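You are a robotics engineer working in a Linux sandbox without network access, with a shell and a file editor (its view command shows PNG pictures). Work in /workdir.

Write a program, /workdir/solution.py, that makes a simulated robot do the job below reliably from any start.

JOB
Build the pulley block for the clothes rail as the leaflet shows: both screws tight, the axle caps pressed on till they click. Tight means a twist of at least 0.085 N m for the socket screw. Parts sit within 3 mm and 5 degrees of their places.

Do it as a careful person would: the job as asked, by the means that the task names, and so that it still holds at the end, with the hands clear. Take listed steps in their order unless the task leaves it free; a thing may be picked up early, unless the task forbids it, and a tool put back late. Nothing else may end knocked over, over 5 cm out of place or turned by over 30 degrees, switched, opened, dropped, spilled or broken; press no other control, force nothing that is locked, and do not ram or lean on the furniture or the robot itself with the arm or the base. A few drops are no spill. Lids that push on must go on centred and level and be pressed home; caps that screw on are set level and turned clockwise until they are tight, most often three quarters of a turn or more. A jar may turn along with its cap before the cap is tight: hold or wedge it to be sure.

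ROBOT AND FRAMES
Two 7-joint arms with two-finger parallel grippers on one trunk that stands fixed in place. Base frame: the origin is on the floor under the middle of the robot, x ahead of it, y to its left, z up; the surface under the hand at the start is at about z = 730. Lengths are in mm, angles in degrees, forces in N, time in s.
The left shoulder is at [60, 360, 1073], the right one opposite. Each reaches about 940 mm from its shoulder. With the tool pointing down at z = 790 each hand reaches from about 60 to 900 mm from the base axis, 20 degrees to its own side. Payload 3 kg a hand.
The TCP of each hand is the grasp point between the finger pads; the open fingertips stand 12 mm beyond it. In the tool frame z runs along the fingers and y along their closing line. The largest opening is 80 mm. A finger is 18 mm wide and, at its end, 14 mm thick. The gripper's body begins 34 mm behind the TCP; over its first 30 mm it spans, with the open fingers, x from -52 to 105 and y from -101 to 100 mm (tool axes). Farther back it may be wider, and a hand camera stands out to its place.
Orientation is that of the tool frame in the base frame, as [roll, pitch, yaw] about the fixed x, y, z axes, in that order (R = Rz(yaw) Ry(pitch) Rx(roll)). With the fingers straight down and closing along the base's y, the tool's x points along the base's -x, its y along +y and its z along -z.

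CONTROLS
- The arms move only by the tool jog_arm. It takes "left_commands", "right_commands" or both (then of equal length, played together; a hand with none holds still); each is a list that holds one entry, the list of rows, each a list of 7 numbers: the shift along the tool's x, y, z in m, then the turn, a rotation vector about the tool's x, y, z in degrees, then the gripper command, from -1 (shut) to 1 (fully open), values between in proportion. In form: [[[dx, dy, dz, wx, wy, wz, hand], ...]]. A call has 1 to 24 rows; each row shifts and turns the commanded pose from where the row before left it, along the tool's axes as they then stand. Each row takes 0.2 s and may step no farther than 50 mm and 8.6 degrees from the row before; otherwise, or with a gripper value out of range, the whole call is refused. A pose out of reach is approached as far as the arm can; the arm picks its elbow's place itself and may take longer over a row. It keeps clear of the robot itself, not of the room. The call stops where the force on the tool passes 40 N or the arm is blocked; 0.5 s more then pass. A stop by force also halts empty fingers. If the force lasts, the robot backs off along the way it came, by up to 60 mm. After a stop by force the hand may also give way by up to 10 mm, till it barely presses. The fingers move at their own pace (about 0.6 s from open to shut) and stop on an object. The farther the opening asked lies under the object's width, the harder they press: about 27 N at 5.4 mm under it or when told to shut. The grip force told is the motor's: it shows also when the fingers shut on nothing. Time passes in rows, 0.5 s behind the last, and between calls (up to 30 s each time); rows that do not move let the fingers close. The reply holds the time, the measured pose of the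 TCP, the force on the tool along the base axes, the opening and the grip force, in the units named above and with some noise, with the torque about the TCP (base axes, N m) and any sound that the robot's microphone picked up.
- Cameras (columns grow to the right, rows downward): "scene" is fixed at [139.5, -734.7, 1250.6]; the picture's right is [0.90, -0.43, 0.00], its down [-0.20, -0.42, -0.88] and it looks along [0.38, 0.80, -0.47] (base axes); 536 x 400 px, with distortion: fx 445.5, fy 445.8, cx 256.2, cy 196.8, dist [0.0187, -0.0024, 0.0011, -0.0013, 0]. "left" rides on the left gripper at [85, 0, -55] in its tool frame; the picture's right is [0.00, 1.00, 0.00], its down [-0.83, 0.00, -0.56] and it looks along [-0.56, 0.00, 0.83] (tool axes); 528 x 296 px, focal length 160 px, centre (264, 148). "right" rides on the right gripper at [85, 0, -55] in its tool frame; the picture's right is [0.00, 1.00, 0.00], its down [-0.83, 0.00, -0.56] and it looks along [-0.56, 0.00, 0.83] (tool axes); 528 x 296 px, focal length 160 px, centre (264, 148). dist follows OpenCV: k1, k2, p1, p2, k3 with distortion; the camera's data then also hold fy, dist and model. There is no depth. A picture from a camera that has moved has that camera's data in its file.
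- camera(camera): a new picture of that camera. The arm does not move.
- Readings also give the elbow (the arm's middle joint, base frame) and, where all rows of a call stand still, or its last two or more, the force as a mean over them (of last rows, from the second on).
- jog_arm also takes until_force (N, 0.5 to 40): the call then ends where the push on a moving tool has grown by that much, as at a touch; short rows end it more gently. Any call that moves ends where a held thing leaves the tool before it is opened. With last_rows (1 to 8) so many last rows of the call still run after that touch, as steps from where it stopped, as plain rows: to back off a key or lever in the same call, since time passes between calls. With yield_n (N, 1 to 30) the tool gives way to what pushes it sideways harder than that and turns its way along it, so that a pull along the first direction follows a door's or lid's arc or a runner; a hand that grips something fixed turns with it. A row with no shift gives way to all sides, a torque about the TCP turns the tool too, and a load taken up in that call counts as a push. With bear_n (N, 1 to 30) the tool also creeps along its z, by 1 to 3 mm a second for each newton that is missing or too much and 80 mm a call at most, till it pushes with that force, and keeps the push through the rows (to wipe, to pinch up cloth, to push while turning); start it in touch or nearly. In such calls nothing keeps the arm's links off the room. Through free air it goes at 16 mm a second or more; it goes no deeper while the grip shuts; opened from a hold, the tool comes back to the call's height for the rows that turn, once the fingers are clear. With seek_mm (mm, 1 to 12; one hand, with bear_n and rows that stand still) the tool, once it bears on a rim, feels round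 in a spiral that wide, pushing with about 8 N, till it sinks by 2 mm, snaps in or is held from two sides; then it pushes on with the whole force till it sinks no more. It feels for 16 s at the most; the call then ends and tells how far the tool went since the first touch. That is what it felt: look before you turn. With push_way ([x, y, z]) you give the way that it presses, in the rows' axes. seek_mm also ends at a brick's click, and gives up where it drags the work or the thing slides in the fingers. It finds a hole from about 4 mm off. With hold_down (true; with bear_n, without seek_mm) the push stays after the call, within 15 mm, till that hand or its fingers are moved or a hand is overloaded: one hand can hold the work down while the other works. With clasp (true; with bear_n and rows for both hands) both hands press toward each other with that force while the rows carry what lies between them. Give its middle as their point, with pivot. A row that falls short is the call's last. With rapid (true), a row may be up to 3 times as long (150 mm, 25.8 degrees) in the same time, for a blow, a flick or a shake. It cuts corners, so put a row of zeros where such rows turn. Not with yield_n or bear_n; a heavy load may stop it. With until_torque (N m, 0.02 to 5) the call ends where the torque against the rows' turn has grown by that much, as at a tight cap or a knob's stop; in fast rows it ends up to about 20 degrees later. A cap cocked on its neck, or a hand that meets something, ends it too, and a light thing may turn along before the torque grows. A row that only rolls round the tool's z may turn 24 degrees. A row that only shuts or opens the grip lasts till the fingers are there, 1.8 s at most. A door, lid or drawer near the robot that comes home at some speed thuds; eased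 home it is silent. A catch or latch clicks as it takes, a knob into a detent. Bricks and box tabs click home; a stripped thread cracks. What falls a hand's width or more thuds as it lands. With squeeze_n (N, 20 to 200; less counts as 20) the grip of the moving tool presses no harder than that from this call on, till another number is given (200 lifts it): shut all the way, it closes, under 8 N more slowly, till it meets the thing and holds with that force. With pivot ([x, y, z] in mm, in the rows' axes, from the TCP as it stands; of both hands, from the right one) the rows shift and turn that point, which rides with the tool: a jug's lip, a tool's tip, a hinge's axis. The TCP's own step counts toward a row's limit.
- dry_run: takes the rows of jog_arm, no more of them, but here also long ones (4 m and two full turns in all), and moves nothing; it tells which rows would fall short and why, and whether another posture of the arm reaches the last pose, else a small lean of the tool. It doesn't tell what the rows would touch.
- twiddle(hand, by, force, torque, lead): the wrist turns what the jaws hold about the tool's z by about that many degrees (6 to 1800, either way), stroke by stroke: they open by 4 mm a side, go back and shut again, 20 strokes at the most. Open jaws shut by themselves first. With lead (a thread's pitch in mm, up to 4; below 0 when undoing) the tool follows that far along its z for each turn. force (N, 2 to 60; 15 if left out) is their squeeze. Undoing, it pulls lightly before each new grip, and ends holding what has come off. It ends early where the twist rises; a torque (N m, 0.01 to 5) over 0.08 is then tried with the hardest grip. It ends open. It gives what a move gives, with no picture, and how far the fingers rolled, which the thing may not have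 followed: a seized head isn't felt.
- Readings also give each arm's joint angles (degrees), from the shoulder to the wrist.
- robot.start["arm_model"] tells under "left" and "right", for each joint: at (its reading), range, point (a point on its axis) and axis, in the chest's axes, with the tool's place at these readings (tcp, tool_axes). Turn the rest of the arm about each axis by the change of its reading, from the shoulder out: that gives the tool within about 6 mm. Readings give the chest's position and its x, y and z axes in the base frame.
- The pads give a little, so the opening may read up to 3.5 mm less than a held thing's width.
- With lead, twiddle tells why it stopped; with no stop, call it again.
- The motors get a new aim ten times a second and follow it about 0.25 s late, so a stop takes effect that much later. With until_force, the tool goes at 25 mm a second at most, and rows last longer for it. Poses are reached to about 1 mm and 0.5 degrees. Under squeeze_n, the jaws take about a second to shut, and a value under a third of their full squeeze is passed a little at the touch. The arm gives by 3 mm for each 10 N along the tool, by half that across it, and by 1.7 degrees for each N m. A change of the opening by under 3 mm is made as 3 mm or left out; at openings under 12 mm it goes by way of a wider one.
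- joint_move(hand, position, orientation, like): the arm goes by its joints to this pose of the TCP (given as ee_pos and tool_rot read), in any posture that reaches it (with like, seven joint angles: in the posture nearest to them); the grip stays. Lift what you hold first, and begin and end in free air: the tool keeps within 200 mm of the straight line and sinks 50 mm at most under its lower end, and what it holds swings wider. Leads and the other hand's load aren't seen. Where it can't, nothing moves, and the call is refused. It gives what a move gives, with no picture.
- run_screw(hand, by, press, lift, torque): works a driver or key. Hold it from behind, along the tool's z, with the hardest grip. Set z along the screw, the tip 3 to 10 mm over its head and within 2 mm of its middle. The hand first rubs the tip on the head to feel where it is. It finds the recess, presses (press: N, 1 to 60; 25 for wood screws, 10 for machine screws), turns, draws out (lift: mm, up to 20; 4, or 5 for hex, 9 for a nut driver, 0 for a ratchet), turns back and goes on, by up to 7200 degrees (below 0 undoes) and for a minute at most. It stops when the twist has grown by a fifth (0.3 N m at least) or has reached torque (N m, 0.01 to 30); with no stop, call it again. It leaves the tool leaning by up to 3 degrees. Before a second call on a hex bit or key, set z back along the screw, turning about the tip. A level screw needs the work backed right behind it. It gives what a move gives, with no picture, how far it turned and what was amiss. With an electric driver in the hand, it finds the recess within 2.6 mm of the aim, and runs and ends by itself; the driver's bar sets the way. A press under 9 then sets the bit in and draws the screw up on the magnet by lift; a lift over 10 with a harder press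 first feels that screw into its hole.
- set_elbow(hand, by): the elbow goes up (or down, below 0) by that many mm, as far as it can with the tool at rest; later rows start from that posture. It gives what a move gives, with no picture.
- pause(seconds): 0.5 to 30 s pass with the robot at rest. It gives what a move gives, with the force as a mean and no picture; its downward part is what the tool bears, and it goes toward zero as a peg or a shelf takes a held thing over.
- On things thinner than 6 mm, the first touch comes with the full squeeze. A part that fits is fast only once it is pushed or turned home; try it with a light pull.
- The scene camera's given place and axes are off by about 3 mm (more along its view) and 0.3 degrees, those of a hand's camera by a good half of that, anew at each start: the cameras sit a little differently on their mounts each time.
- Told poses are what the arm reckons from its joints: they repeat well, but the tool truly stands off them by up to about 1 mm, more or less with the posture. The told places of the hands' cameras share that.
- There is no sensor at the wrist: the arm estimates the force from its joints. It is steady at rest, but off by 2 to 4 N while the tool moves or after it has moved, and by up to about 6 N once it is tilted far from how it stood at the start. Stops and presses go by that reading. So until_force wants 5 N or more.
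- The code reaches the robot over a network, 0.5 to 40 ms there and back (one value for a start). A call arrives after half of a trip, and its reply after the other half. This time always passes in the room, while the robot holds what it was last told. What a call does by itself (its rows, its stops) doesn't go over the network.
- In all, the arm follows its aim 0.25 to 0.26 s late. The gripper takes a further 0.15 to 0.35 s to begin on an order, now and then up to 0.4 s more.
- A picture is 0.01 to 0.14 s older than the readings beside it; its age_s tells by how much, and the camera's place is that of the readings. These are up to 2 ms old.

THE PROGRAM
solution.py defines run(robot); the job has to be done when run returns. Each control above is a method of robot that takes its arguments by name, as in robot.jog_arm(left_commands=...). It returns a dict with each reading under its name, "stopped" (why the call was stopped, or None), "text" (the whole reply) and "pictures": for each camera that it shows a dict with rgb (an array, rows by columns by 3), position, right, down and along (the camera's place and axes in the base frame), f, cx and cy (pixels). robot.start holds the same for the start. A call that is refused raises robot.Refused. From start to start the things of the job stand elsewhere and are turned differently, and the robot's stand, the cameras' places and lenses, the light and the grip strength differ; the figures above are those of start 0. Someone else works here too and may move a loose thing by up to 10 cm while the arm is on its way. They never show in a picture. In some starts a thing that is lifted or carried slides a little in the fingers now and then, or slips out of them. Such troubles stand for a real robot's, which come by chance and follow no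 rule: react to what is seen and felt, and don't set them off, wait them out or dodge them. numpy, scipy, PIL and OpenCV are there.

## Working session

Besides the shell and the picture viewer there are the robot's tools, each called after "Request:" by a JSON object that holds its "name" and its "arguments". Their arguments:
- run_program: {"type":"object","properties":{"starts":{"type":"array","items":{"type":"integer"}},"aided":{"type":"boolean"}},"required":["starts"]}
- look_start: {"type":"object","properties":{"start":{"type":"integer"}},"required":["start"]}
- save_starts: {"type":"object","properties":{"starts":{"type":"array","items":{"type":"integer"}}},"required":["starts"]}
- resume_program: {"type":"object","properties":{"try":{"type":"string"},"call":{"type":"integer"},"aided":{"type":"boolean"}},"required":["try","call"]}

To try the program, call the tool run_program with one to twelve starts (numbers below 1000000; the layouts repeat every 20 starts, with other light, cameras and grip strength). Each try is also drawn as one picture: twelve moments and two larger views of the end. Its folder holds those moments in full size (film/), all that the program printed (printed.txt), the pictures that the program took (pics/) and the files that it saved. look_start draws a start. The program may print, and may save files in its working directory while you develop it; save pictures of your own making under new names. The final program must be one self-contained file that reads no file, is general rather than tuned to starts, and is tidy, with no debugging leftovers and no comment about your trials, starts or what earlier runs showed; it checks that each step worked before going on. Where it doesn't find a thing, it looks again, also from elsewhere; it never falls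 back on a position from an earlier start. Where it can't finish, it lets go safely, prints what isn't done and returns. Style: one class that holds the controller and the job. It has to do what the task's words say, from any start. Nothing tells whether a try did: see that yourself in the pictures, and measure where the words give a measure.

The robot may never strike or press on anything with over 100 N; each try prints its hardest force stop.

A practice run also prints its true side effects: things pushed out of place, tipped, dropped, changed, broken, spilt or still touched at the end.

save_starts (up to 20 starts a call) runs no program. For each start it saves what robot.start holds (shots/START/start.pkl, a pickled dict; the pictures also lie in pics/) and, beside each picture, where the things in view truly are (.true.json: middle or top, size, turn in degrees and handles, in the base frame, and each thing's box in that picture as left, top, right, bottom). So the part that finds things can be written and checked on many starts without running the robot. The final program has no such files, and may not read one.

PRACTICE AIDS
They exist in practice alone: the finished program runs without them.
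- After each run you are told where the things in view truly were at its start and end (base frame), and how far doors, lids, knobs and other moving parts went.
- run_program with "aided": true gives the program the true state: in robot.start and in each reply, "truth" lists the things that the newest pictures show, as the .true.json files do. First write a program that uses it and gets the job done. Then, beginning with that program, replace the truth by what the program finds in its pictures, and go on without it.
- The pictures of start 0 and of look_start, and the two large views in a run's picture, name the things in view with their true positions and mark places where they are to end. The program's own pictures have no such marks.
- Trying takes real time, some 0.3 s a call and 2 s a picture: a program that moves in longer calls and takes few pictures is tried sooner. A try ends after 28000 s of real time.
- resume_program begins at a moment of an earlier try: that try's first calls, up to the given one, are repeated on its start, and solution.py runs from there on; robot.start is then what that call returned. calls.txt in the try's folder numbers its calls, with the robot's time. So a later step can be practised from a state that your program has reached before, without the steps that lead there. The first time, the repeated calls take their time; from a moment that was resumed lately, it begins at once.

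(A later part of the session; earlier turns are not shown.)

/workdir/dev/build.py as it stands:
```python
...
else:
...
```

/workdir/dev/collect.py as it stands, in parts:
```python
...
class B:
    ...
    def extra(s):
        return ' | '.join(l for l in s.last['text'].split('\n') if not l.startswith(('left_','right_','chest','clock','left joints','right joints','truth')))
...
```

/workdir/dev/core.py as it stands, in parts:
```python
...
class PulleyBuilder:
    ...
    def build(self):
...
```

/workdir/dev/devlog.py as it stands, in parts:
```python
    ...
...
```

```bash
                raise RuntimeError(f'the {held.thing.body.name} slipped from the fingers')
            if self.reading['stopped']:
                return True
        return False


def run(robot):
    PulleyBuilder(robot).build()
EOF
python3 - <<'EOF'
s=open('/workdir/dev/p1.py').read()
s=s.replace('''from types import SimpleNamespace as Record

import cv2
import numpy as np
''','''"""Builds the pulley block for the clothes rail. Lengths are in mm and angles in degrees."""
import itertools
from types import SimpleNamespace as Record

import cv2
import numpy as np
from scipy.ndimage import distance_transform_edt, maximum_filter1d
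''')
s=s.replace('''        cells = np.rint(points[:, 1::-1] + [terrain.shape[1] // 2, 0]).astype(np.int32)
        covered = cv2.fillConvexPoly(np.zeros(terrain.shape, np.uint8), cv2.convexHull(cells), 1) > 0
        terrain[covered] = np.maximum(terrain[covered], points[:, 2].max())
''','''        cells = np.rint(points[:, 1::-1] + [terrain.shape[1] // 2, 0]).astype(np.int32)
        low, high = np.clip([cells.min(0), cells.max(0) + 1], [[0], [1]], np.array(terrain.shape[::-1]) - [[1], [0]])
        patch = terrain[low[1]:high[1], low[0]:high[0]]
        cover = cv2.fillConvexPoly(np.zeros_like(patch), cv2.convexHull((cells - low).astype(np.int32)), points[:, 2].max())
        np.maximum(patch, cover, out=patch)
''')
s=s.replace('''    return Record(body=body, place=place, share=share[0], length=length[0], merit=(share[0] - 0.3) * length[0] ** 0.5)''',
'''    return Record(body=body, place=place, share=share[0], merit=(share[0] - 0.3) * length[0] ** 0.5, seat=None, level=not spread[3])''')
s=s.replace("def colour_peaks(views, body, area, terrain, known, count)","def colour_peaks(views, body, area, known, count)")
s=s.replace("    fits[0].rivals = fits[1:]  # DEV\n","    fits[0].rivals = fits[1:]  # DEV\n")
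s+='''


def best_views(views, point):
    """The pictures in the order of how well they show a point."""
    def drawback(view):
        spot = pixels(view, carry(np.linalg.inv(view.camera), [point]))
        return np.linalg.norm(view.camera[:3, 3] - point) + 1000 * (sample(view.clear, spot)[0] < 0.9)
    return sorted(views, key=drawback)


def hand_view(shot, tool, width, mount, board_colour):
    """A hand camera's picture with the camera's pose and a mask of what the fingers leave clear."""
    told = pose(shot['position'])
    told[:3, :3] = Rotation.from_matrix(np.stack([shot['right'], shot['down'], shot['along']], 1)).as_matrix()
    view = Record(image=cv2.GaussianBlur(np.float32(shot['rgb']), (0, 0), 0.6), focal=shot['f'],
                  centre=np.array([shot['cx'], shot['cy']]) - 0.5, told=told, camera=told @ mount, colours=None)
    view.clear = np.zeros(view.image.shape[:2], np.float32)
    view.clear[2:-16, 2:-2] = 1
    for side in 1, -1:
        finger = [[x, side * (width / 2 + y), z] for x in (-11, 11) for y, z in ((-1, 13), (17, 13), (-1, -36), (30, -36))]
        hide(view.clear, view, carry(tool, finger))
    if board_colour is not None:
        view.colours = colour_maps(view, board_colour)
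    return view


def colour_of(views, points):
    """The median hue that the pictures show at some points, as logarithms against green."""
    logs = []
    for view in views:
        spots = pixels(view, carry(np.linalg.inv(view.camera), points))
        logs.append(np.log(sample(view.image, spots) + 6)[sample(view.clear, spots) > 0.99])
    logs = np.vstack(logs)
    return np.median(logs - logs[:, 1:2], 0)
'''
open('/workdir/dev/p1.py','w').write(s)
EOF
cat > p_bench.py <<'EOF'
def match_bench(view):
    """The bench's frame, from the dark and the light cheek side by side in a picture; None if they are not in it."""
    xs, ys = np.meshgrid(np.arange(250, 900, 2.0), np.arange(-450, 450, 2.0), indexing='ij')
    area = np.stack([xs, ys, 0 * xs + 759], -1)
    spots = pixels(view, carry(np.linalg.inv(view.camera), area))
    plan, clear = np.log(sample(view.image.mean(2), spots) + 6), sample(view.clear, spots) > 0.99
    plan[~clear] = np.median(plan[clear])
    window, matches = grid(130, 2).reshape(131, 131, 3), []
    for yaw in range(-45, 46, 3):
        local = carry(pose(yaw=-yaw), window) + [49, 0, 0]
        pattern = sum(shade * (distance(body, local - [*home[:2], 0]) < 0) for shade, (body, home) in zip((-1, 1), CHEEKS))
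        _, score, _, (column, row) = cv2.minMaxLoc(cv2.matchTemplate(plan, np.float32(pattern), cv2.TM_CCOEFF_NORMED))
        matches.append((score, pose([*area[row + 65, column + 65, :2], 0], yaw) @ pose((-49, 0, 0))))
    score, frame = max(matches, key=lambda match: match[0])
    change = fit_edges([(view, body) for body, _ in CHEEKS],
                       lambda change: [np.linalg.inv(view.camera) @ nudged(frame, change) @ pose(home) for _, home in CHEEKS],
                       [5, 5, 0, 0, 0, 3], (3, 2, 1))
    match_bench.score = score  # DEV
    return nudged(frame, change) if score > 0.4 else None


def fit_mount(views, frame):
    """How a camera is off its told pose, and the bench's frame, from pictures of the cheeks."""
    def poses(values):
        return [nudged(frame, [*values[6:8], 0, 0, 0, values[8]]) @ pose(CHEEKS[0][1]),
                nudged(frame, [*values[9:12], 0, 0, values[12]]) @ pose(CHEEKS[1][1])]

    def relative(values):
        return [np.linalg.inv(view.told @ nudged(np.eye(4), values[:6])) @ place for view in views for place in poses(values)]

    values = fit_edges([(view, body) for view in views for body, _ in CHEEKS], relative,
                       [2, 2, 2, 0.2, 0.2, 0.2, 3, 3, 1, 3, 3, 0.1, 1], (3, 2, 1, 0.7, 0.7))
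    return nudged(np.eye(4), values[:6]), raised(poses(values)[0], -CHEEKS[0][1][2])
EOF
cat > devlog.py <<'EOF'
import pickle as _pickle, time as _time, traceback as _tb


def _install_logging():
    L = open('log.txt', 'w', buffering=1)
    S = Record(n=0, truth={}, b=None, pics=[], crops=[], depth=0, t0=_time.process_time())
    np.set_printoptions(suppress=True, precision=1, linewidth=200)
    def log(*a): print('%4d %6.1f' % (S.n, S.b.reading['clock']), *a, file=L)
    def things(r):
        T = r.get('truth')
        return [] if T is None else T['things'] if isinstance(T, dict) else T
    def truth_of(name, p):
        c = [t for t in S.truth.values() if t['name'] == name]
        if not c: return ''
        t = min(c, key=lambda t: np.linalg.norm(np.array(t['centre']) - p))
        return 'truth-est %s tilt %d yaw %d' % (np.array(t['centre']) - p, t['tilt'], t['yaw'])
    def centre(body, place): return carry(place, {'hanging eye': (0, 16.25, 0), 'hex screwdriver': (0, 0, -29), 'upper cheek': (0, 2, 0), 'lower cheek': (0, 2, 0)}.get(body.name, (0, 0, 0)))
    class Spy:
        def __init__(s, r): s.r = r; s.start = r.start; s.Refused = r.Refused
        def __getattr__(s, name):
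            def call(**kw):
                S.n += 1
                r = getattr(s.r, name)(**kw); b = S.b; h = b.hand
                if things(r): S.truth = dict(enumerate(things(r)))
                extra = ' | '.join(l for l in r['text'].split('\n') if not l.startswith(('left_', 'right_', 'chest', 'clock', 'truth')))
                if name == 'jog_arm':
                    b.reading = r; held = ''
                    if b.held: held = 'HELD ' + truth_of(b.held.thing.body.name, centre(b.held.thing.body, b.tool() @ b.held.hold))
                    log('  jog', h[0], len(kw[h + '_commands'][0]), {k: v for k, v in kw.items() if 'comm' not in k} or '', np.array(r[h + '_ee_pos']), tool_angles(h, b.tool()),
                        'F', r[h + '_contact_force'], 'Mz', r[h + '_moment'][2], 'w', r[h + '_width'], held, extra[:110])
                elif name == 'camera':
                    S.pics.append(dict(n=S.n, hand=h, tool=b.tool(), width=b.read('width'), mount=b.mount[h], colour=b.board_colour.get(h), truth=things(r),
                                       shot={k: v for k, v in r['pictures'][h].items() if k != 'rgb'}, frame=b.frames.get(h),
                                       held=b.held and (b.held.thing.body.name, b.held.hold), things=[(t.body.name, t.place) for t in b.things]))
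                    log('  pic', len(S.pics) - 1, h)
                else: log('  ' + name, {k: v for k, v in r.items() if k not in ('text', 'truth', 'pictures')}, r['text'][:300])
                return r
            return call
    def crop(views, fit, title):
        for view in views[-3:]:
            e = drawn_edges(view, fit.body, np.linalg.inv(view.camera) @ fit.place)
            if not len(e.spots): continue
            c = (e.spots.max(0) + e.spots.min(0)) / 2; k = min(4, 150 / (np.ptp(e.spots, axis=0).max() + 12))
            M = np.float32([[-k, 0, 80 + k * c[0]], [0, -k, 80 + k * c[1]]])
            im = (255 * np.clip(cv2.warpAffine(view.image, M, (160, 160), flags=cv2.INTER_CUBIC) / 255, 0, 1) ** 0.65).astype(np.uint8)
            for u in (e.spots @ M[:, :2].T + M[:, 2])[::2]:
                if 0 <= u[0] < 159 and 0 <= u[1] < 159: im[int(u[1] + .5), int(u[0] + .5)] = (255, 0, 255)
            cv2.putText(im, '%d %s %.2f' % (S.n, title, fit.share), (1, 11), 0, .38, (0, 255, 255), 1)
            S.crops.append(im)
    def wrap_fit(name):
        f = globals()[name]
        def g(views, body, *a, **k):
            t = _time.process_time(); fit = f(views, body, *a, **k); p = centre(body, fit.place)
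            log('   ', name, len(views), body.name, p, 'moved', (fit.place - a[0])[:3, 3] if name == 'confirm' else '', 'lean %.0f share %.2f merit %.1f' % (lean_of(fit.place), fit.share, fit.merit),
                [(round(lean_of(g.place)), round(float(g.merit), 1)) for g in getattr(fit, 'rivals', [])[:3]] or '', truth_of(body.name, p), '%.1fs' % (_time.process_time() - t))
            if fit.share > .3 or name == 'confirm': crop(views if name != 'confirm' or len(views) < 3 else [], fit, name[:3])
            return fit
        globals()[name] = g
    wrap_fit('confirm'); wrap_fit('recognise')
    def wrap(name, after=None):
        f = getattr(PulleyBuilder, name)
        def g(b, *a, **k):
            log(name.upper(), b.hand, *[getattr(x, 'name', None) or getattr(getattr(x, 'body', None), 'name', None) or (x if isinstance(x, (tuple, str)) else '') for x in a])
            try: r = f(b, *a, **k)
            except Exception as e:
                if not getattr(e, 'seen', 0): log('SNAG', repr(e)); e.seen = 1
                raise
            if after: after(b, r, *a)
            return r
        setattr(PulleyBuilder, name, g)
    for name in ('fit', 'run_in', 'tighten', 'return_driver', 'press', 'find', 'insert', 'set_down', 'check_seated', 'spot_loose_parts'): wrap(name)
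    wrap('take', lambda b, r, thing, ways, views: log('  ways', len(ways), ways and ('cost %.0f' % ways[0].cost, tool_angles(b.hand, ways[0].tool), tool_angles(b.hand, ways[0].target @ np.linalg.inv(ways[0].hold)), 'lean %.0f' % lean_of(ways[0].target))))
    wrap('calibrate', lambda b, r: log('  mount', b.mount[b.hand][:3, 3], 'frame', b.frame()[:2, 3], '%.2f' % np.degrees(b.frame()[1, 0]), truth_of('lower cheek', carry(b.frame(), (0, 2, 748))), 'score', match_bench.score))
    def run(robot):
        b = S.b = PulleyBuilder(Spy(robot)); b.log = log; b.S = S
        try: MAIN(b)
        except Exception: log(_tb.format_exc()); print(_tb.format_exc()[-1200:])
        finally:
            log('END cpu %.0f' % (_time.process_time() - S.t0))
            _pickle.dump(S.pics, open('pics.pkl', 'wb'))
            for k in range(0, len(S.crops), 60):
                c = S.crops[k:k + 60]; c += [c[0] * 0] * (-len(c) % 10)
                cv2.imwrite('crops%d.jpg' % (k // 60), np.vstack([np.hstack(c[i:i + 10]) for i in range(0, len(c), 10)])[..., ::-1])
    globals()['run'] = run


def MAIN(b): b.build()


_install_logging()
EOF
cat > build.py <<'EOF'
"""build.py [final | extra.py]"""
import sys, os
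os.chdir(os.path.dirname(os.path.abspath(__file__)))
text = '\n\n\n'.join(open(f).read().strip('\n') for f in ('p1.py', 'p_shapes.py', 'p_hand.py', 'p_bench.py', 'p2.py')) + '\n'
open('core.py', 'w').write(text)
if sys.argv[1:] == ['final']:
    text = ''.join(l for l in text.splitlines(True) if not l.rstrip().endswith('# DEV'))
else:
    text += '\n\n' + open('devlog.py').read() + ''.join('\n\n' + open(f).read() for f in sys.argv[1:])
compile(text, 'solution.py', 'exec')
open('../solution.py', 'w').write(text)
print(len(text.splitlines()), 'lines')
EOF
python3 build.py && cat > t_bench.py <<'EOF'
from core import *
import pickle,time,json,glob
for s in range(0,44,3):
    S=pickle.load(open(f'../shots/{s}/start.pkl','rb'))
    T=[t for f in glob.glob(f'../shots/{s}/pics/*.true.json') for t in json.load(open(f))['things'] if t['name']=='lower cheek'][0]
    for h in SIDES:
        t=time.time(); v=hand_view(S['pictures'][h],pose(S[h+'_ee_pos'],*S[h+'_tool_rot'][::-1]),80,np.eye(4),None); F=match_bench(v)
        print(s,h,round(match_bench.score,2),None if F is None else (np.round(carry(F,(0,2,748))-T['centre'],1),round(np.degrees(F[1,0]),1)),round(time.time()-t,1))
EOF
python3 t_bench.py
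```

```text
1157 lines
0 left 0.53 (array([0.4, 0.4, 0. ]), np.float64(0.2)) 0.4
0 right 0.79 (array([ 3.1,  0.3, -0. ]), np.float64(0.3)) 0.3
3 left 0.53 (array([-3.2, -2.5,  0. ]), np.float64(-0.1)) 0.4
3 right 0.72 (array([ 2. , -3.4,  0. ]), np.float64(-0.1)) 0.3
6 left 0.44 (array([ 191.4, -271.5,    0. ]), np.float64(15.0)) 0.3
6 right 0.77 (array([ 0.2,  1.3, -0. ]), np.float64(-0.1)) 0.3
9 left 0.66 (array([ 0.4,  0.4, -0. ]), np.float64(-0.2)) 0.3
9 right 0.66 (array([-0.2,  1. ,  0. ]), np.float64(0.1)) 0.4
12 left 0.62 (array([-1.3,  0.2,  0. ]), np.float64(-0.2)) 0.3
12 right 0.7 (array([1.3, 0.4, 0. ]), np.float64(-0.3)) 0.3
15 left 0.55 (array([ 0.1, -1.8,  0. ]), np.float64(-0.2)) 0.4
15 right 0.78 (array([-0.3, -0.1,  0. ]), np.float64(0.2)) 0.3
18 left 0.62 (array([-1.2,  1.5,  0. ]), np.float64(0.1)) 0.4
18 right 0.72 (array([-2.6, -1.5,  0. ]), np.float64(0.1)) 0.4
21 left 0.53 (array([-2.9, -4.5,  0. ]), np.float64(0.1)) 0.3
21 right 0.66 (array([ 0.6, -6. ,  0. ]), np.float64(0.2)) 0.4Traceback (most recent call last):
  File "/workdir/dev/t_bench.py", line 4, in <module>
    S=pickle.load(open(f'../shots/{s}/start.pkl','rb'))
                  ~~~~^^^^^^^^^^^^^^^^^^^^^^^^^^^^^^^^
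FileNotFoundError: [Errno 2] No such file or directory: '../shots/24/start.pkl'
```

```bash
cd /workdir/dev; sed -i 's/if score > 0.4 else/if score > 0.5 else/' p_bench.py; python3 build.py; wc -l core.py
```

```text
1157 lines
1065 core.py
```

Request:
{"name": "run_program", "arguments": {"starts": [40], "aided": true}}

```text
start 40: the program ran to its end; ended at 1274 s after 833 calls; force stops 0; side effects: none; picture: runs/013_start40/film.png
truly, at the start (base frame, mm): upper cheek middle [573.0, 1.0, 758.0], turned -90.0 degrees; axle middle [395.0, 165.0, 769.0], turned -90.0 degrees; flanged bush middle [277.0, 128.0, 751.0], turned 54.0 degrees; large sheave middle [606.0, 285.0, 749.0], turned -171.0 degrees; axle middle [450.0, 165.0, 769.0], turned -90.0 degrees; flanged bush middle [376.0, -12.0, 751.0], turned 100.0 degrees; small sheave middle [585.0, 192.0, 749.0], turned 137.0 degrees; hanging eye middle [471.0, 339.0, 741.0], turned -49.0 degrees; spacer middle [364.0, -314.0, 741.0], turned 142.0 degrees; axle cap middle [306.0, -115.0, 748.0], turned -177.0 degrees; socket screw middle [445.0, -165.0, 769.0], turned -90.0 degrees; axle cap middle [483.0, -209.0, 748.0], turned 33.0 degrees; socket screw middle [495.0, -165.0, 769.0], turned -90.0 degrees; hex screwdriver middle [540.0, -255.0, 815.0], turned -90.0 degrees; lower cheek middle [475.0, 1.0, 748.0], turned -90.0 degrees; pulley board middle [445.0, 0.0, 760.0], turned -90.0 degrees
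truly, at the end (base frame, mm): upper cheek middle [573.0, 1.0, 758.0], turned -90.0 degrees; axle middle [475.0, -25.0, 769.0], turned -105.0 degrees; flanged bush middle [277.0, 128.0, 751.0], turned 54.0 degrees; large sheave middle [606.0, 285.0, 749.0], turned -171.0 degrees; axle middle [475.0, 25.0, 769.0], turned -90.0 degrees; flanged bush middle [377.0, -21.0, 751.0], turned 102.0 degrees; small sheave middle [585.0, 192.0, 749.0], turned 137.0 degrees; hanging eye middle [471.0, 339.0, 741.0], turned -49.0 degrees; spacer middle [364.0, -314.0, 741.0], turned 142.0 degrees; axle cap middle [306.0, -115.0, 748.0], turned -177.0 degrees; socket screw middle [445.0, -165.0, 769.0], turned -90.0 degrees; axle cap middle [483.0, -209.0, 748.0], turned 33.0 degrees; socket screw middle [495.0, -165.0, 769.0], turned -90.0 degrees; hex screwdriver middle [540.0, -255.0, 815.0], turned -90.0 degrees
Trying to fit the axle: the axle is no longer where it was
Trying to fit the flanged bush: the flanged bush does not come to stand upright
Trying to fit the flanged bush: the flanged bush does not come to stand upright
Trying to fit the flanged bush: the flanged bush does not come to stand upright
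Trying to fit the flanged bush: the flanged bush does not come to stand upright
Trying to fit the flanged bush: the flanged bush does not come to stand upright
Trying to fit the flanged bush: the flanged bush does not come to stand upright
Trying to fit the flanged bush: the flanged bush does not come to stand upright
Trying to fit the flanged bush: the flanged bush does not come to stand upright
Trying to fit the flanged bush: the flanged bush does not come to stand upright
Trying to fit the flanged bush: the flanged bush does not come to stand upright
Not done: fit the flanged bush; fit the flanged bush; fit the large sheave; fit the small sheave; fit the hanging eye; fit the spacer; fit the upper cheek; insert a screw; run a screw in; insert a screw; run a screw in; tighten a screw; tighten a screw; put the screwdriver back; set an axle cap on; press an axle cap home; set an axle cap on; press an axle cap home
```

```bash
cd /workdir/runs/013_start40; cut -c1-220 log.txt | head -150
```

```text
   1    2.8   jog l 11  [ 329.3  450.2 1000.1] [ 0.  -0.1 -0.1] F [1.2, -0.4, 0.0] Mz 0.08 w 79.9  left joints allow a turn about the tool's z of: [240.0, -190.0]
   2    4.9   jog r 8  [ 400.3  -60.2 1029.8] [0. 0. 0.] F [0.5, -1.2, 0.4] Mz -0.09 w 79.9  right joints allow a turn about the tool's z of: [80.0, -250.0]
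   3    4.9   pic 0 right
   3    4.9 CALIBRATE right
   4    8.2   jog r 12  [ 435.7 -342.1  960.2] [0. 0. 0.] F [0.7, -0.2, 1.2] Mz -0.06 w 79.9  right joints allow a turn about the tool's z of: [160.0, -250.0]
   5    8.2   pic 1 right
   6   10.4   jog r 8  [ 546.5 -202.9  950. ] [0. 0. 0.] F [-0.7, -1.0, 0.4] Mz -0.18 w 79.9  right joints allow a turn about the tool's z of: [100.0, -220.0]
   7   10.4   pic 2 right
   8   12.8   jog r 9  [ 345.8 -172.4  949.5] [-0.1  0.   0. ] F [2.1, -1.9, 0.0] Mz -0.11 w 79.9  right joints allow a turn about the tool's z of: [130.0, -290.0]
   9   12.8   pic 3 right
  10   15.6   jog r 11  [524.7  -2.8 830.8] [-70.   -0.1  -0. ] F [0.4, -0.6, 1.2] Mz -0.04 w 79.9  right joints allow a turn about the tool's z of: [50.0, -350.0]
  11   15.6   pic 4 right
  12   18.4   jog r 11  [561.   -3.2 829.2] [0.1 0.  0. ] F [-0.3, -0.6, 0.4] Mz -0.06 w 79.9  right joints allow a turn about the tool's z of: [120.0, -280.0]
  13   18.4   pic 5 right
  14   21.8   jog r 14  [524.4  -2.3 830.8] [90.  -0.2  0. ] F [1.0, -1.3, -0.2] Mz -0.02 w 79.9  right joints allow a turn about the tool's z of: [210.0, -190.0]
  15   21.8   pic 6 right
  15   21.8   mount [ 2.1 -0.7  4. ] frame [474.8  -1. ] -0.08 truth-est [0.2 0.  0. ] tilt 0 yaw -90 score 0.6151081919670105
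  16   23.3   jog r 1  [524.5  -2.6 840.8] [90.  -0.2  0. ] F [-0.1, -1.4, -1.3] Mz -0.2 w 79.9  right joints allow a turn about the tool's z of: [210.0, -190.0]
  17   27.6   jog r 19  [ 329.7 -449.8 1000.7] [ 0.1  0.  -0.1] F [0.7, 0.9, -1.5] Mz -0.21 w 79.9  right joints allow a turn about the tool's z of: [190.0, -240.0]
  17   27.6 CALIBRATE left
  18   29.6   jog l 7  [435.5 336.9 959.6] [ 0.1  0.  -0.1] F [-0.1, -0.2, 0.7] Mz 0.1 w 79.9  left joints allow a turn about the tool's z of: [260.0, -160.0]
  19   29.6   pic 7 left
  20   31.8   jog l 8  [544.7 196.9 949.5] [-0.3  0.2  0.1] F [-0.4, 0.7, -0.2] Mz 0.15 w 79.9  left joints allow a turn about the tool's z of: [230.0, -100.0]
  21   31.8   pic 8 left
  22   34.2   jog l 9  [345.3 167.  949.5] [ 0.4 -0.3  0.1] F [0.8, 0.4, 0.3] Mz 0.05 w 79.9  left joints allow a turn about the tool's z of: [290.0, -130.0]
  23   34.2   pic 9 left
  24   37.0   jog l 11  [524.7  -3.8 829.2] [69.6  0.1  0.3] F [0.2, 0.3, -0.2] Mz -0.1 w 79.9  left joints allow a turn about the tool's z of: [350.0, -50.0]
  25   37.0   pic 10 left
  26   39.8   jog l 11  [560.1  -2.5 830.1] [ 0.2 -0.3 -0. ] F [0.8, -0.4, -1.3] Mz -0.02 w 79.9  left joints allow a turn about the tool's z of: [280.0, -120.0]
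  27   39.8   pic 11 left
  28   43.2   jog l 14  [524.9  -1.8 829.6] [-89.8  -0.1   0.1] F [1.3, -0.1, -0.4] Mz 0.15 w 79.9  left joints allow a turn about the tool's z of: [190.0, -210.0]
  29   43.2   pic 12 left
  29   43.2   mount [-0.8  1.1 -1.1] frame [476.3  -0.5] -0.01 truth-est [-1.3 -0.5  0. ] tilt 0 yaw -90 score 0.6151081919670105
  29   43.2 SPOT_LOOSE_PARTS left 
  29   43.2     recognise 2 hanging eye [471.9 339.5 742.1] moved  lean 0 share 0.78 merit 10.7 [(0, 10.7), (11, 7.9), (90, 3.4)] truth-est [-0.9 -0.5 -1.1] tilt 0 yaw -49 1.2s
  29   43.2     recognise 2 hanging eye [ 366.4 -317.5  745.1] moved  lean 90 share 0.23 merit -1.2 [(90, -1.3), (90, -1.5), (90, -1.6)] truth-est [104.6 656.5  -4.1] tilt 0 yaw -49 1.2s
  29   43.2     recognise 2 hanging eye [741.5 135.5 946. ] moved  lean 0 share 0.00 merit -0.0 [(0, -0.0), (90, -0.0), (0, -0.0)] truth-est [-270.5  203.5 -205. ] tilt 0 yaw -49 1.2s
  29   43.2     recognise 2 hanging eye [696.  -64.2 867.7] moved  lean 20 share 0.22 merit -0.7 [(13, -1.4), (22, -1.5), (21, -1.5)] truth-est [-225.   403.2 -126.7] tilt 0 yaw -49 1.2s
  29   43.2     recognise 2 large sheave [699.3 161.2 874.1] moved  lean 90 share 0.22 merit -1.5 [(18, -1.7), (21, -1.8), (47, -2.0)] truth-est [ -93.3  123.8 -125.1] tilt 0 yaw -171 0.9s
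  29   43.2     recognise 2 large sheave [717.9 148.8 896.8] moved  lean 50 share 0.28 merit -0.4 [(90, -0.5), (40, -0.6), (90, -1.0)] truth-est [-111.9  136.2 -147.8] tilt 0 yaw -171 0.9s
  29   43.2     recognise 2 large sheave [682.8 145.1 832.1] moved  lean 67 share 0.27 merit -0.5 [(33, -1.9), (90, -2.3), (90, -2.3)] truth-est [-76.8 139.9 -83.1] tilt 0 yaw -171 0.9s
  29   43.2     recognise 2 large sheave [607.7 285.5 749.7] moved  lean 0 share 0.77 merit 7.7 [(21, 3.3), (21, 3.2), (90, 1.4)] truth-est [-1.7 -0.5 -0.7] tilt 0 yaw -171 0.8s
  29   43.2     recognise 2 small sheave [586.5 192.4 749.4] moved  lean 0 share 0.86 merit 8.6 [(90, 4.2), (90, 3.7), (90, 3.4)] truth-est [-1.5 -0.4 -0.4] tilt 0 yaw 137 0.3s
  29   43.2     recognise 2 small sheave [607.  192.1 746.9] moved  lean 26 share 0.34 merit 0.5 [(28, 0.5), (22, 0.3), (21, 0.3)] truth-est [-22.   -0.1   2.1] tilt 0 yaw 137 0.7s
  29   43.2     recognise 2 small sheave [584.2 204.2 762. ] moved  lean 90 share 0.43 merit 1.8 [(90, 1.6), (90, -0.0), (90, -0.8)] truth-est [  0.8 -12.2 -13. ] tilt 0 yaw 137 0.3s
  29   43.2     recognise 2 small sheave [572.2 190.  762. ] moved  lean 90 share 0.44 merit 2.3 [(90, 2.1), (90, 1.5), (90, 0.4)] truth-est [ 12.8   2.  -13. ] tilt 0 yaw 137 0.3s
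  29   43.2     recognise 2 spacer [ 363.4 -314.   741. ] moved  lean 0 share 0.78 merit 5.8 [(90, 2.3), (90, 2.2), (90, 2.2)] truth-est [ 0.6  0.  -0. ] tilt 0 yaw 142 0.1s
  29   43.2     recognise 2 spacer [741.5 127.3 936.5] moved  lean 90 share 0.00 merit -0.0 [(90, -0.0), (90, -0.0), (90, -0.0)] truth-est [-377.5 -441.3 -195.5] tilt 0 yaw 142 0.1s
  29   43.2     recognise 2 spacer [708.3 123.5 858.7] moved  lean 73 share 0.30 merit 0.1 [(29, -0.2), (90, -0.2), (90, -0.4)] truth-est [-344.3 -437.5 -117.7] tilt 0 yaw 142 0.1s
  29   43.2     recognise 2 spacer [691.7 -68.6 826. ] moved  lean 44 share 0.21 merit -0.7 [(60, -0.7), (25, -0.8), (27, -1.0)] truth-est [-327.7 -245.4  -85. ] tilt 0 yaw 142 0.1s
  29   43.2     recognise 2 flanged bush [377.2 -11.8 751. ] moved  lean 0 share 0.62 merit 4.2 [(104, 2.6), (104, 2.6), (104, 2.4)] truth-est [-1.2 -0.2 -0. ] tilt 0 yaw 100 0.1s
  29   43.2     recognise 2 flanged bush [277.3 127.8 750.8] moved  lean 0 share 0.79 merit 8.1 [(180, 4.7), (104, 3.9), (104, 3.8)] truth-est [-0.3  0.2  0.2] tilt 0 yaw 54 0.1s
  29   43.2     recognise 2 flanged bush [277.2 127.8 750.8] moved  lean 0 share 0.79 merit 8.1 [(104, 4.0), (104, 3.6), (104, 3.0)] truth-est [-0.2  0.2  0.2] tilt 0 yaw 54 0.1s
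  29   43.2     recognise 2 flanged bush [285.9 134.1 752.3] moved  lean 104 share 0.44 merit 2.1 [(104, 1.1), (104, 0.8), (104, 0.7)] truth-est [-8.9 -6.1 -1.3] tilt 0 yaw 54 0.1s
  29   43.2     recognise 2 flanged bush [374.3  -6.1 751.9] moved  lean 104 share 0.52 merit 2.8 [(104, 2.8), (104, 2.6), (104, 2.5)] truth-est [ 1.7 -5.9 -0.9] tilt 0 yaw 100 0.1s
  29   43.2     recognise 2 axle cap [ 307.  -114.9  748.5] moved  lean 0 share 0.81 merit 6.0 [(180, 4.7), (90, 4.2), (90, 3.4)] truth-est [-1.  -0.1 -0.5] tilt 0 yaw -177 0.1s
  29   43.2     recognise 2 axle cap [ 481.9 -209.8  750.7] moved  lean 90 share 0.67 merit 4.0 [(90, 4.0), (90, 3.7), (90, 3.7)] truth-est [ 1.1  0.8 -2.7] tilt 0 yaw 33 0.1s
  29   43.2     recognise 2 axle cap [302.6 209.7 751.2] moved  lean 90 share 0.02 merit -2.0 [(90, -2.0), (90, -2.1), (0, -2.2)] truth-est [   3.4 -324.7   -3.2] tilt 0 yaw -177 0.1s
  29   43.2     recognise 2 axle cap [667.1   9.6 787.4] moved  lean 90 share 0.35 merit 0.5 [(146, -0.1), (180, -0.1), (0, -0.1)] truth-est [-184.1 -218.6  -39.4] tilt 0 yaw 33 0.2s
  29   43.2     recognise 2 axle cap [ 546.3 -237.2  753.7] moved  lean 55 share 0.27 merit -0.2 [(90, -0.3), (62, -0.4), (29, -0.4)] truth-est [-63.3  28.2  -5.7] tilt 0 yaw 33 0.3s
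  29   43.2 FIT left axle (0, 25, 769)
  29   43.2 FIND left axle (0, 25, 769)
  30   57.6   jog l 7  [454.  130.4 823.5] [-86.9   0.1  -0.2] F [0.4, -0.7, 0.6] Mz 0.07 w 79.9  left joints allow a turn about the tool's z of: [200.0, -220.0]
  31   57.6   pic 13 left
  32   60.7   jog l 12  [485.9 158.5 822.1] [-11.3  -0.   -0.2] F [-0.4, -1.1, -0.8] Mz 0.1 w 79.9  left joints allow a turn about the tool's z of: [270.0, -150.0]
  33   60.7   pic 14 left
  33   60.7     confirm 2 axle [451.3 165.3 767.5] moved [ 0.  -0.3 -1.5] lean 0 share 0.50 merit 2.5  truth-est [-1.3 -0.3  1.5] tilt 0 yaw -90 0.0s
  33   60.7 TAKE left axle  
  34   60.7   dry_run {'stopped': None, 'every row is in reach': ''} every row is in reach
  35   64.1   jog l 11  [451.5 165.5 814.2] [-74.8   0.    0.3] F [2.3, -0.2, 0.3] Mz 0.0 w 23.5  left joints allow a turn about the tool's z of: [210.0, -210.0]
  36   64.1   pic 15 left
  36   64.1     confirm 1 axle [452.  162.4 767.6] moved [ 0.6 -2.8  0.1] lean 0 share 0.56 merit 2.4  truth-est [-2.   2.6  1.4] tilt 0 yaw -90 0.0s
  36   64.1     confirm 3 axle [451.3 165.1 767.4] moved [ 0.  -0.2 -0.1] lean 0 share 0.58 merit 4.2  truth-est [-1.3 -0.1  1.6] tilt 0 yaw -90 0.0s
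  37   66.3   jog l 8 {'until_force': 7} [450.9 165.2 782. ] [-75.3   0.2  -0.3] F [-0.2, 0.3, 1.3] Mz 0.14 w 23.5  left joints allow a turn about the tool's z of: [210.0, -210.0]
  38   67.8   jog l 2  [450.9 165.3 782.2] [-75.3   0.2  -0.3] F [-0.1, 0.5, 0.9] Mz 0.14 w 9.2  left joints allow a turn about the tool's z of: [210.0, -210.0]
  38   67.8   ways 800 ('cost 0', array([-75.,   0.,   0.]), array([-75.,   0.,   0.]), 'lean 0')
  38   67.8 INSERT left 
  39   68.6   jog l 1  [451.4 165.5 811.4] [-75.3   0.2  -0.4] F [0.1, -0.6, -1.4] Mz 0.1 w 9.2 HELD truth-est [-0.4 -0.2  1.3] tilt 1 yaw -90 left joints allow a turn about the tool's z of: [210.0, -210.0]
  40   70.5   jog l 7  [475.7  24.9 811.9] [-74.8   0.2   0.1] F [0.1, 0.6, -0.8] Mz 0.0 w 9.2 HELD truth-est [-0.8  0.4  1.8] tilt 0 yaw -89 left joints allow a turn about the tool's z of: [210.0, -190.0]
  41   73.3   jog l 11 {'until_force': 6} [475.8  24.9 782.5] [-75.3   0.2   0.1] F [0.8, -0.7, 0.5] Mz 0.21 w 9.2 HELD truth-est [-0.9  0.4  1.2] tilt 0 yaw -90 left joints allow a turn about the tool's z of: [210.0, -2
  42   74.6   jog l 2  [475.9  24.9 782.5] [-75.3   0.2   0.1] F [1.0, -0.7, 0.8] Mz 0.21 w 19.0  left joints allow a turn about the tool's z of: [210.0, -200.0]
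  42   74.6 CHECK_SEATED left axle (0, 25, 769)
  43   75.6   jog l 2  [476.   25.1 812.9] [-75.3   0.2   0.1] F [0.7, -0.6, -1.2] Mz -0.06 w 19.0  left joints allow a turn about the tool's z of: [210.0, -200.0]
  44   76.7   jog l 3  [475.9  24.9 812.8] [-75.3   0.2   0.1] F [0.4, -0.5, -1.2] Mz -0.06 w 19.0  left joints allow a turn about the tool's z of: [210.0, -200.0]
  45   76.7   pic 16 left
  45   76.7     confirm 1 axle [477.2  23.9 769. ] moved [ 0.9 -0.6 -0. ] lean 0 share 0.67 merit 3.7  truth-est [-2.2  1.1  0. ] tilt 0 yaw -90 0.0s
  45   76.7 FIT left axle (0, -25, 769)
  45   76.7 FIND left axle (0, -25, 769)
  46   78.8   jog l 7  [404.5 131.8 823. ] [-74.8   0.1  -0.1] F [1.0, 0.1, -0.3] Mz 0.08 w 19.0  left joints allow a turn about the tool's z of: [210.0, -160.0]
  47   78.8   pic 17 left
  48   81.8   jog l 12  [366.4 148.2 822. ] [-150.1    0.1    0.4] F [1.7, -0.7, -0.2] Mz 0.08 w 19.0  left joints allow a turn about the tool's z of: [140.0, -230.0]
  49   81.8   pic 18 left
  49   81.8     confirm 2 axle [396.3 165.5 767.5] moved [-0.  -0.  -1.5] lean 0 share 0.52 merit 2.8  truth-est [-1.3 -0.5  1.5] tilt 0 yaw -90 0.0s
  49   81.8 TAKE left axle  
  50   81.8   dry_run {'stopped': None, 'every row is in reach': ''} every row is in reach
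  51   85.4   jog l 12  [396.1 164.8 812.4] [-75.2   0.1  -0.1] F [-0.2, 1.2, -0.2] Mz 0.15 w 24.1  left joints allow a turn about the tool's z of: [210.0, -160.0]
  52   85.4   pic 19 left
  52   85.4     confirm 1 axle [397.1 162.3 767.6] moved [ 0.9 -3.2  0.1] lean 0 share 0.56 merit 2.4  truth-est [-2.1  2.7  1.4] tilt 0 yaw -90 0.0s
  52   85.4 SNAG RuntimeError('the axle is no longer where it was')
  52   85.4 FIT left axle (0, -25, 769)
  52   85.4 FIND left axle (0, -25, 769)
  53   86.2   jog l 1  [396.2 165.3 817.9] [-75.2   0.1  -0.1] F [-0.4, -0.4, -1.5] Mz -0.16 w 24.1  left joints allow a turn about the tool's z of: [210.0, -160.0]
  54   87.5   jog l 4  [405.2 131.4 820.6] [-74.7   0.1  -0.1] F [-0.9, 2.2, -0.1] Mz 0.14 w 24.1  left joints allow a turn about the tool's z of: [210.0, -160.0]
  55   87.5   pic 20 left
  56   90.6   jog l 12  [366.7 148.5 820.9] [-150.     0.2   -0.1] F [0.7, -0.5, -0.7] Mz -0.07 w 24.1  left joints allow a turn about the tool's z of: [140.0, -230.0]
  57   90.6   pic 21 left
  57   90.6     confirm 2 axle [396.4 165.5 767.8] moved [ 0.1 -0.  -1.2] lean 0 share 0.59 merit 3.6  truth-est [-1.4 -0.5  1.2] tilt 0 yaw -90 0.0s
  57   90.6 TAKE left axle  
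  58   90.6   dry_run {'stopped': None, 'every row is in reach': ''} every row is in reach
  59   94.6   jog l 14  [396.1 165.1 812.9] [-60.   -0.2  -0.1] F [-0.8, -0.5, -0.9] Mz 0.04 w 24.1  left joints allow a turn about the tool's z of: [230.0, -150.0]
  60   94.6   pic 22 left
  60   94.6     confirm 1 axle [397.7 163.  767.9] moved [ 1.3 -2.5  0. ] lean 0 share 0.49 merit 1.8  truth-est [-2.7  2.   1.1] tilt 0 yaw -90 0.0s
  60   94.6     confirm 3 axle [396.3 165.4 767.7] moved [-0.  -0.1 -0.1] lean 0 share 0.58 merit 4.4  truth-est [-1.3 -0.4  1.3] tilt 0 yaw -90 0.0s
  61   96.8   jog l 8 {'until_force': 7} [395.6 165.5 782.9] [-60.1  -0.1  -0.1] F [0.1, 0.4, 1.2] Mz 0.13 w 24.1  left joints allow a turn about the tool's z of: [230.0, -200.0]
  62   98.1   jog l 2  [395.8 165.5 782.9] [-60.    0.3   0.2] F [0.1, 1.2, 0.6] Mz 0.06 w 9.2  left joints allow a turn about the tool's z of: [230.0, -200.0]
  62   98.1   ways 760 ('cost 3', array([-60.,   0.,   0.]), array([-75.,   0.,   0.]), 'lean 0')
  62   98.1 INSERT left 
  63   98.9   jog l 1  [395.7 165.5 811.4] [-60.1   0.3   0.1] F [0.0, 0.2, -0.8] Mz 0.14 w 9.2 HELD truth-est [-0.9 -0.2  0.7] tilt 0 yaw -90 left joints allow a turn about the tool's z of: [230.0, -150.0]
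  64  101.2   jog l 9  [476.2 -25.6 813. ] [-74.9  -0.1   0. ] F [0.2, -0.5, -0.2] Mz 0.08 w 9.2 HELD truth-est [-0.3  0.1  1.1] tilt 0 yaw -105 left joints allow a turn about the tool's z of: [220.0, -190.0]
  65  102.0   jog l 1  [476.1 -24.4 812.9] [-75.4   0.4   0.1] F [-0.2, 0.0, 0.1] Mz 0.04 w 9.2 HELD truth-est [-0.2 -0.3  1.2] tilt 0 yaw -106 left joints allow a turn about the tool's z of: [220.0, -190.0]
  66  102.7   jog l 1  [476.1 -25.5 812.9] [-74.8   0.6  -0.4] F [0.3, 0.8, -0.5] Mz 0.14 w 9.2 HELD truth-est [-0.1 -0.2  1.2] tilt 1 yaw -105 left joints allow a turn about the tool's z of: [220.0, -190.0]
  67  103.5   jog l 1  [477.1 -24.9 813.2] [-74.9   0.4   0.1] F [0.2, -0.5, 0.0] Mz 0.04 w 9.2 HELD truth-est [-1.2  0.2  0.9] tilt 0 yaw -105 left joints allow a turn about the tool's z of: [220.0, -190.0]
  68  106.6   jog l 11 {'until_force': 6} [476.  -25.  783.1] [-74.9   0.   -0.1] F [1.1, -0.4, 2.3] Mz -0.06 w 9.2 HELD truth-est [-1.1  0.4  1. ] tilt 0 yaw -105 left joints allow a turn about the tool's z of: [220.0, 
  69  108.0   jog l 2  [475.9 -25.  783. ] [-74.9   0.   -0.1] F [1.0, -0.1, 1.2] Mz -0.05 w 19.0  left joints allow a turn about the tool's z of: [220.0, -190.0]
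  69  108.0 CHECK_SEATED left axle (0, -25, 769)
  70  108.9   jog l 2  [475.  -25.4 812.7] [-74.9  -0.1  -0.1] F [0.7, 0.0, -0.2] Mz -0.17 w 19.0  left joints allow a turn about the tool's z of: [220.0, -190.0]
  71  110.1   jog l 3  [476.  -24.5 812.9] [-74.9   0.   -0.1] F [0.2, -1.1, -0.1] Mz -0.18 w 19.0  left joints allow a turn about the tool's z of: [220.0, -190.0]
  72  110.1   pic 23 left
  72  110.1     confirm 1 axle [476.3 -24.6 768.6] moved [ 0.   0.8 -0.4] lean 0 share 0.74 merit 4.4  truth-est [-1.3 -0.4  0.4] tilt 0 yaw -105 0.0s
  72  110.1 FIT left flanged bush (0, 25, 762.75)
  72  110.1 FIND left flanged bush (0, 25, 762.75)
  73  111.9   jog l 6  [383.5 -46.3 796.3] [-79.7   0.1   0.2] F [0.4, 0.2, -0.4] Mz 0.03 w 19.0  left joints allow a turn about the tool's z of: [220.0, -190.0]
  74  111.9   pic 24 left
  75  114.9   jog l 12  [346.  -26.6 796.1] [-154.5   -0.2   -0.2] F [1.9, -0.1, -1.3] Mz -0.05 w 19.0  left joints allow a turn about the tool's z of: [150.0, -260.0]
  76  114.9   pic 25 left
  76  114.9     recognise 2 flanged bush [377.  -11.6 750.5] moved  lean 0 share 0.78 merit 10.4 [(104, 3.8), (104, 3.6), (104, 2.5)] truth-est [-1.  -0.4  0.5] tilt 0 yaw 100 0.3s
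  76  114.9 TAKE left flanged bush  
  76  114.9   ways 0 []
  76  114.9 TAKE left flanged bush  
  77  114.9   dry_run {'stopped': None, 'every row is in reach': ''} every row is in reach
  78  118.2   jog l 5  [376.6 -11.7 785.9] [-134.9    0.1    0. ] F [-0.8, -0.4, -0.9] Mz -0.03 w 38.1  left joints allow a turn about the tool's z of: [170.0, -250.0]
  79  118.2   pic 26 left
  79  118.2     confirm 1 flanged bush [376.5 -12.  749.9] moved [-0.4 -0.4 -0.6] lean 0 share 0.70 merit 5.8  truth-est [-0.5  0.   1.1] tilt 0 yaw 100 0.0s
  79  118.2     confirm 3 flanged bush [377.  -11.7 750.4] moved [-0.  -0.  -0.1] lean 0 share 0.76 merit 12.1  truth-est [-1.  -0.3  0.6] tilt 0 yaw 100 0.0s
  80  120.4   jog l 8 {'until_force': 7} [376.9 -11.6 758.1] [-134.9    0.1    0. ] F [0.0, 0.1, 0.4] Mz 0.09 w 38.1  left joints allow a turn about the tool's z of: [170.0, -250.0]
  81  121.8   jog l 2  [376.9 -11.6 758.1] [-134.9    0.1    0. ] F [0.0, 0.0, 0.4] Mz 0.09 w 15.0  left joints allow a turn about the tool's z of: [170.0, -250.0]
  81  121.8   ways 18 ('cost 1', array([-135.,    0.,    0.]), array([-5.3,  0. ,  0. ]), 'lean 0')
  81  121.8 SET_DOWN left 
  82  122.7   jog l 2  [376.7 -11.3 790.7] [-134.9    0.1    0. ] F [0.3, -1.1, -2.1] Mz -0.13 w 15.0 HELD truth-est [-0.7 -0.7 -0.1] tilt 0 yaw 100 left joints allow a turn about the tool's z of: [170.0, -250.0]
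  83  127.1   jog l 19  [376.7 -20.9 789.6] [-5.7  0.1 -0.4] F [1.0, 0.5, -1.3] Mz 0.0 w 15.0 HELD truth-est [ 0.3 -0.   0. ] tilt 0 yaw -131 left joints allow a turn about the tool's z of: [300.0, -120.0]
```

View /workdir/runs/013_start40/crops0.jpg

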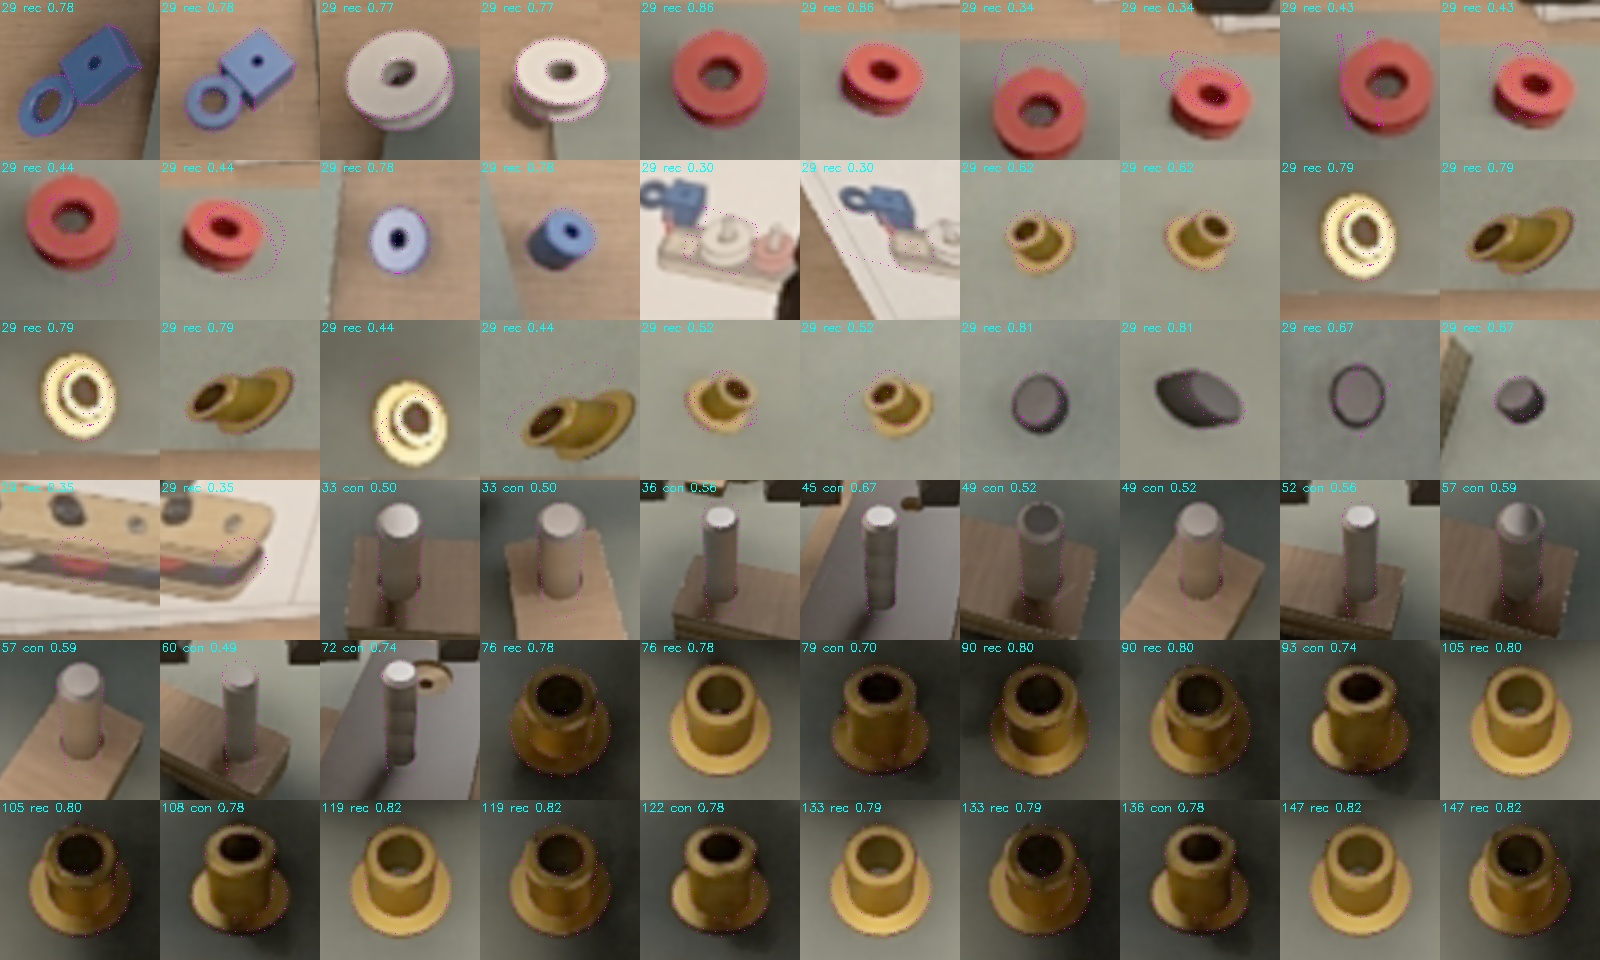

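```bash
cd /workdir/runs/013_start40; ls | head -20; ls pics | head -8; ls pics | wc -l; grep -c HELD log.txt; grep "HELD" log.txt | sed 's/.*HELD truth-est //; s/ yaw.*//' | tr -d '[]' | awk '{if ($1*$1+$2*$2+$3*$3>4 || $5>1) print}' | head; grep -c SET_DOWN log.txt; grep SNAG log.txt | sort -k3 | cut -c12- | uniq -c; tail -1 log.txt
```

```text
calls.txt
crops0.jpg
crops1.jpg
crops2.jpg
crops3.jpg
film
film.png
log.txt
pics
pics.pkl
printed.txt
solution.py
000_left.json
000_left.png
000_right.json
000_right.png
000_scene.json
000_scene.png
003_right.json
003_right.png
354
166
-0.8  0.4  1.8 tilt 0
-1.9  0.8 -0.2 tilt 0
-2.1 -0.6  0.2 tilt 0
-2.  -0.4  0.1 tilt 0
-2.   0.4 -0.3 tilt 0
50
      1  SNAG RuntimeError('the axle is no longer where it was')
     10  SNAG RuntimeError('the flanged bush does not come to stand upright')
 833 1273.6 END cpu 118
```

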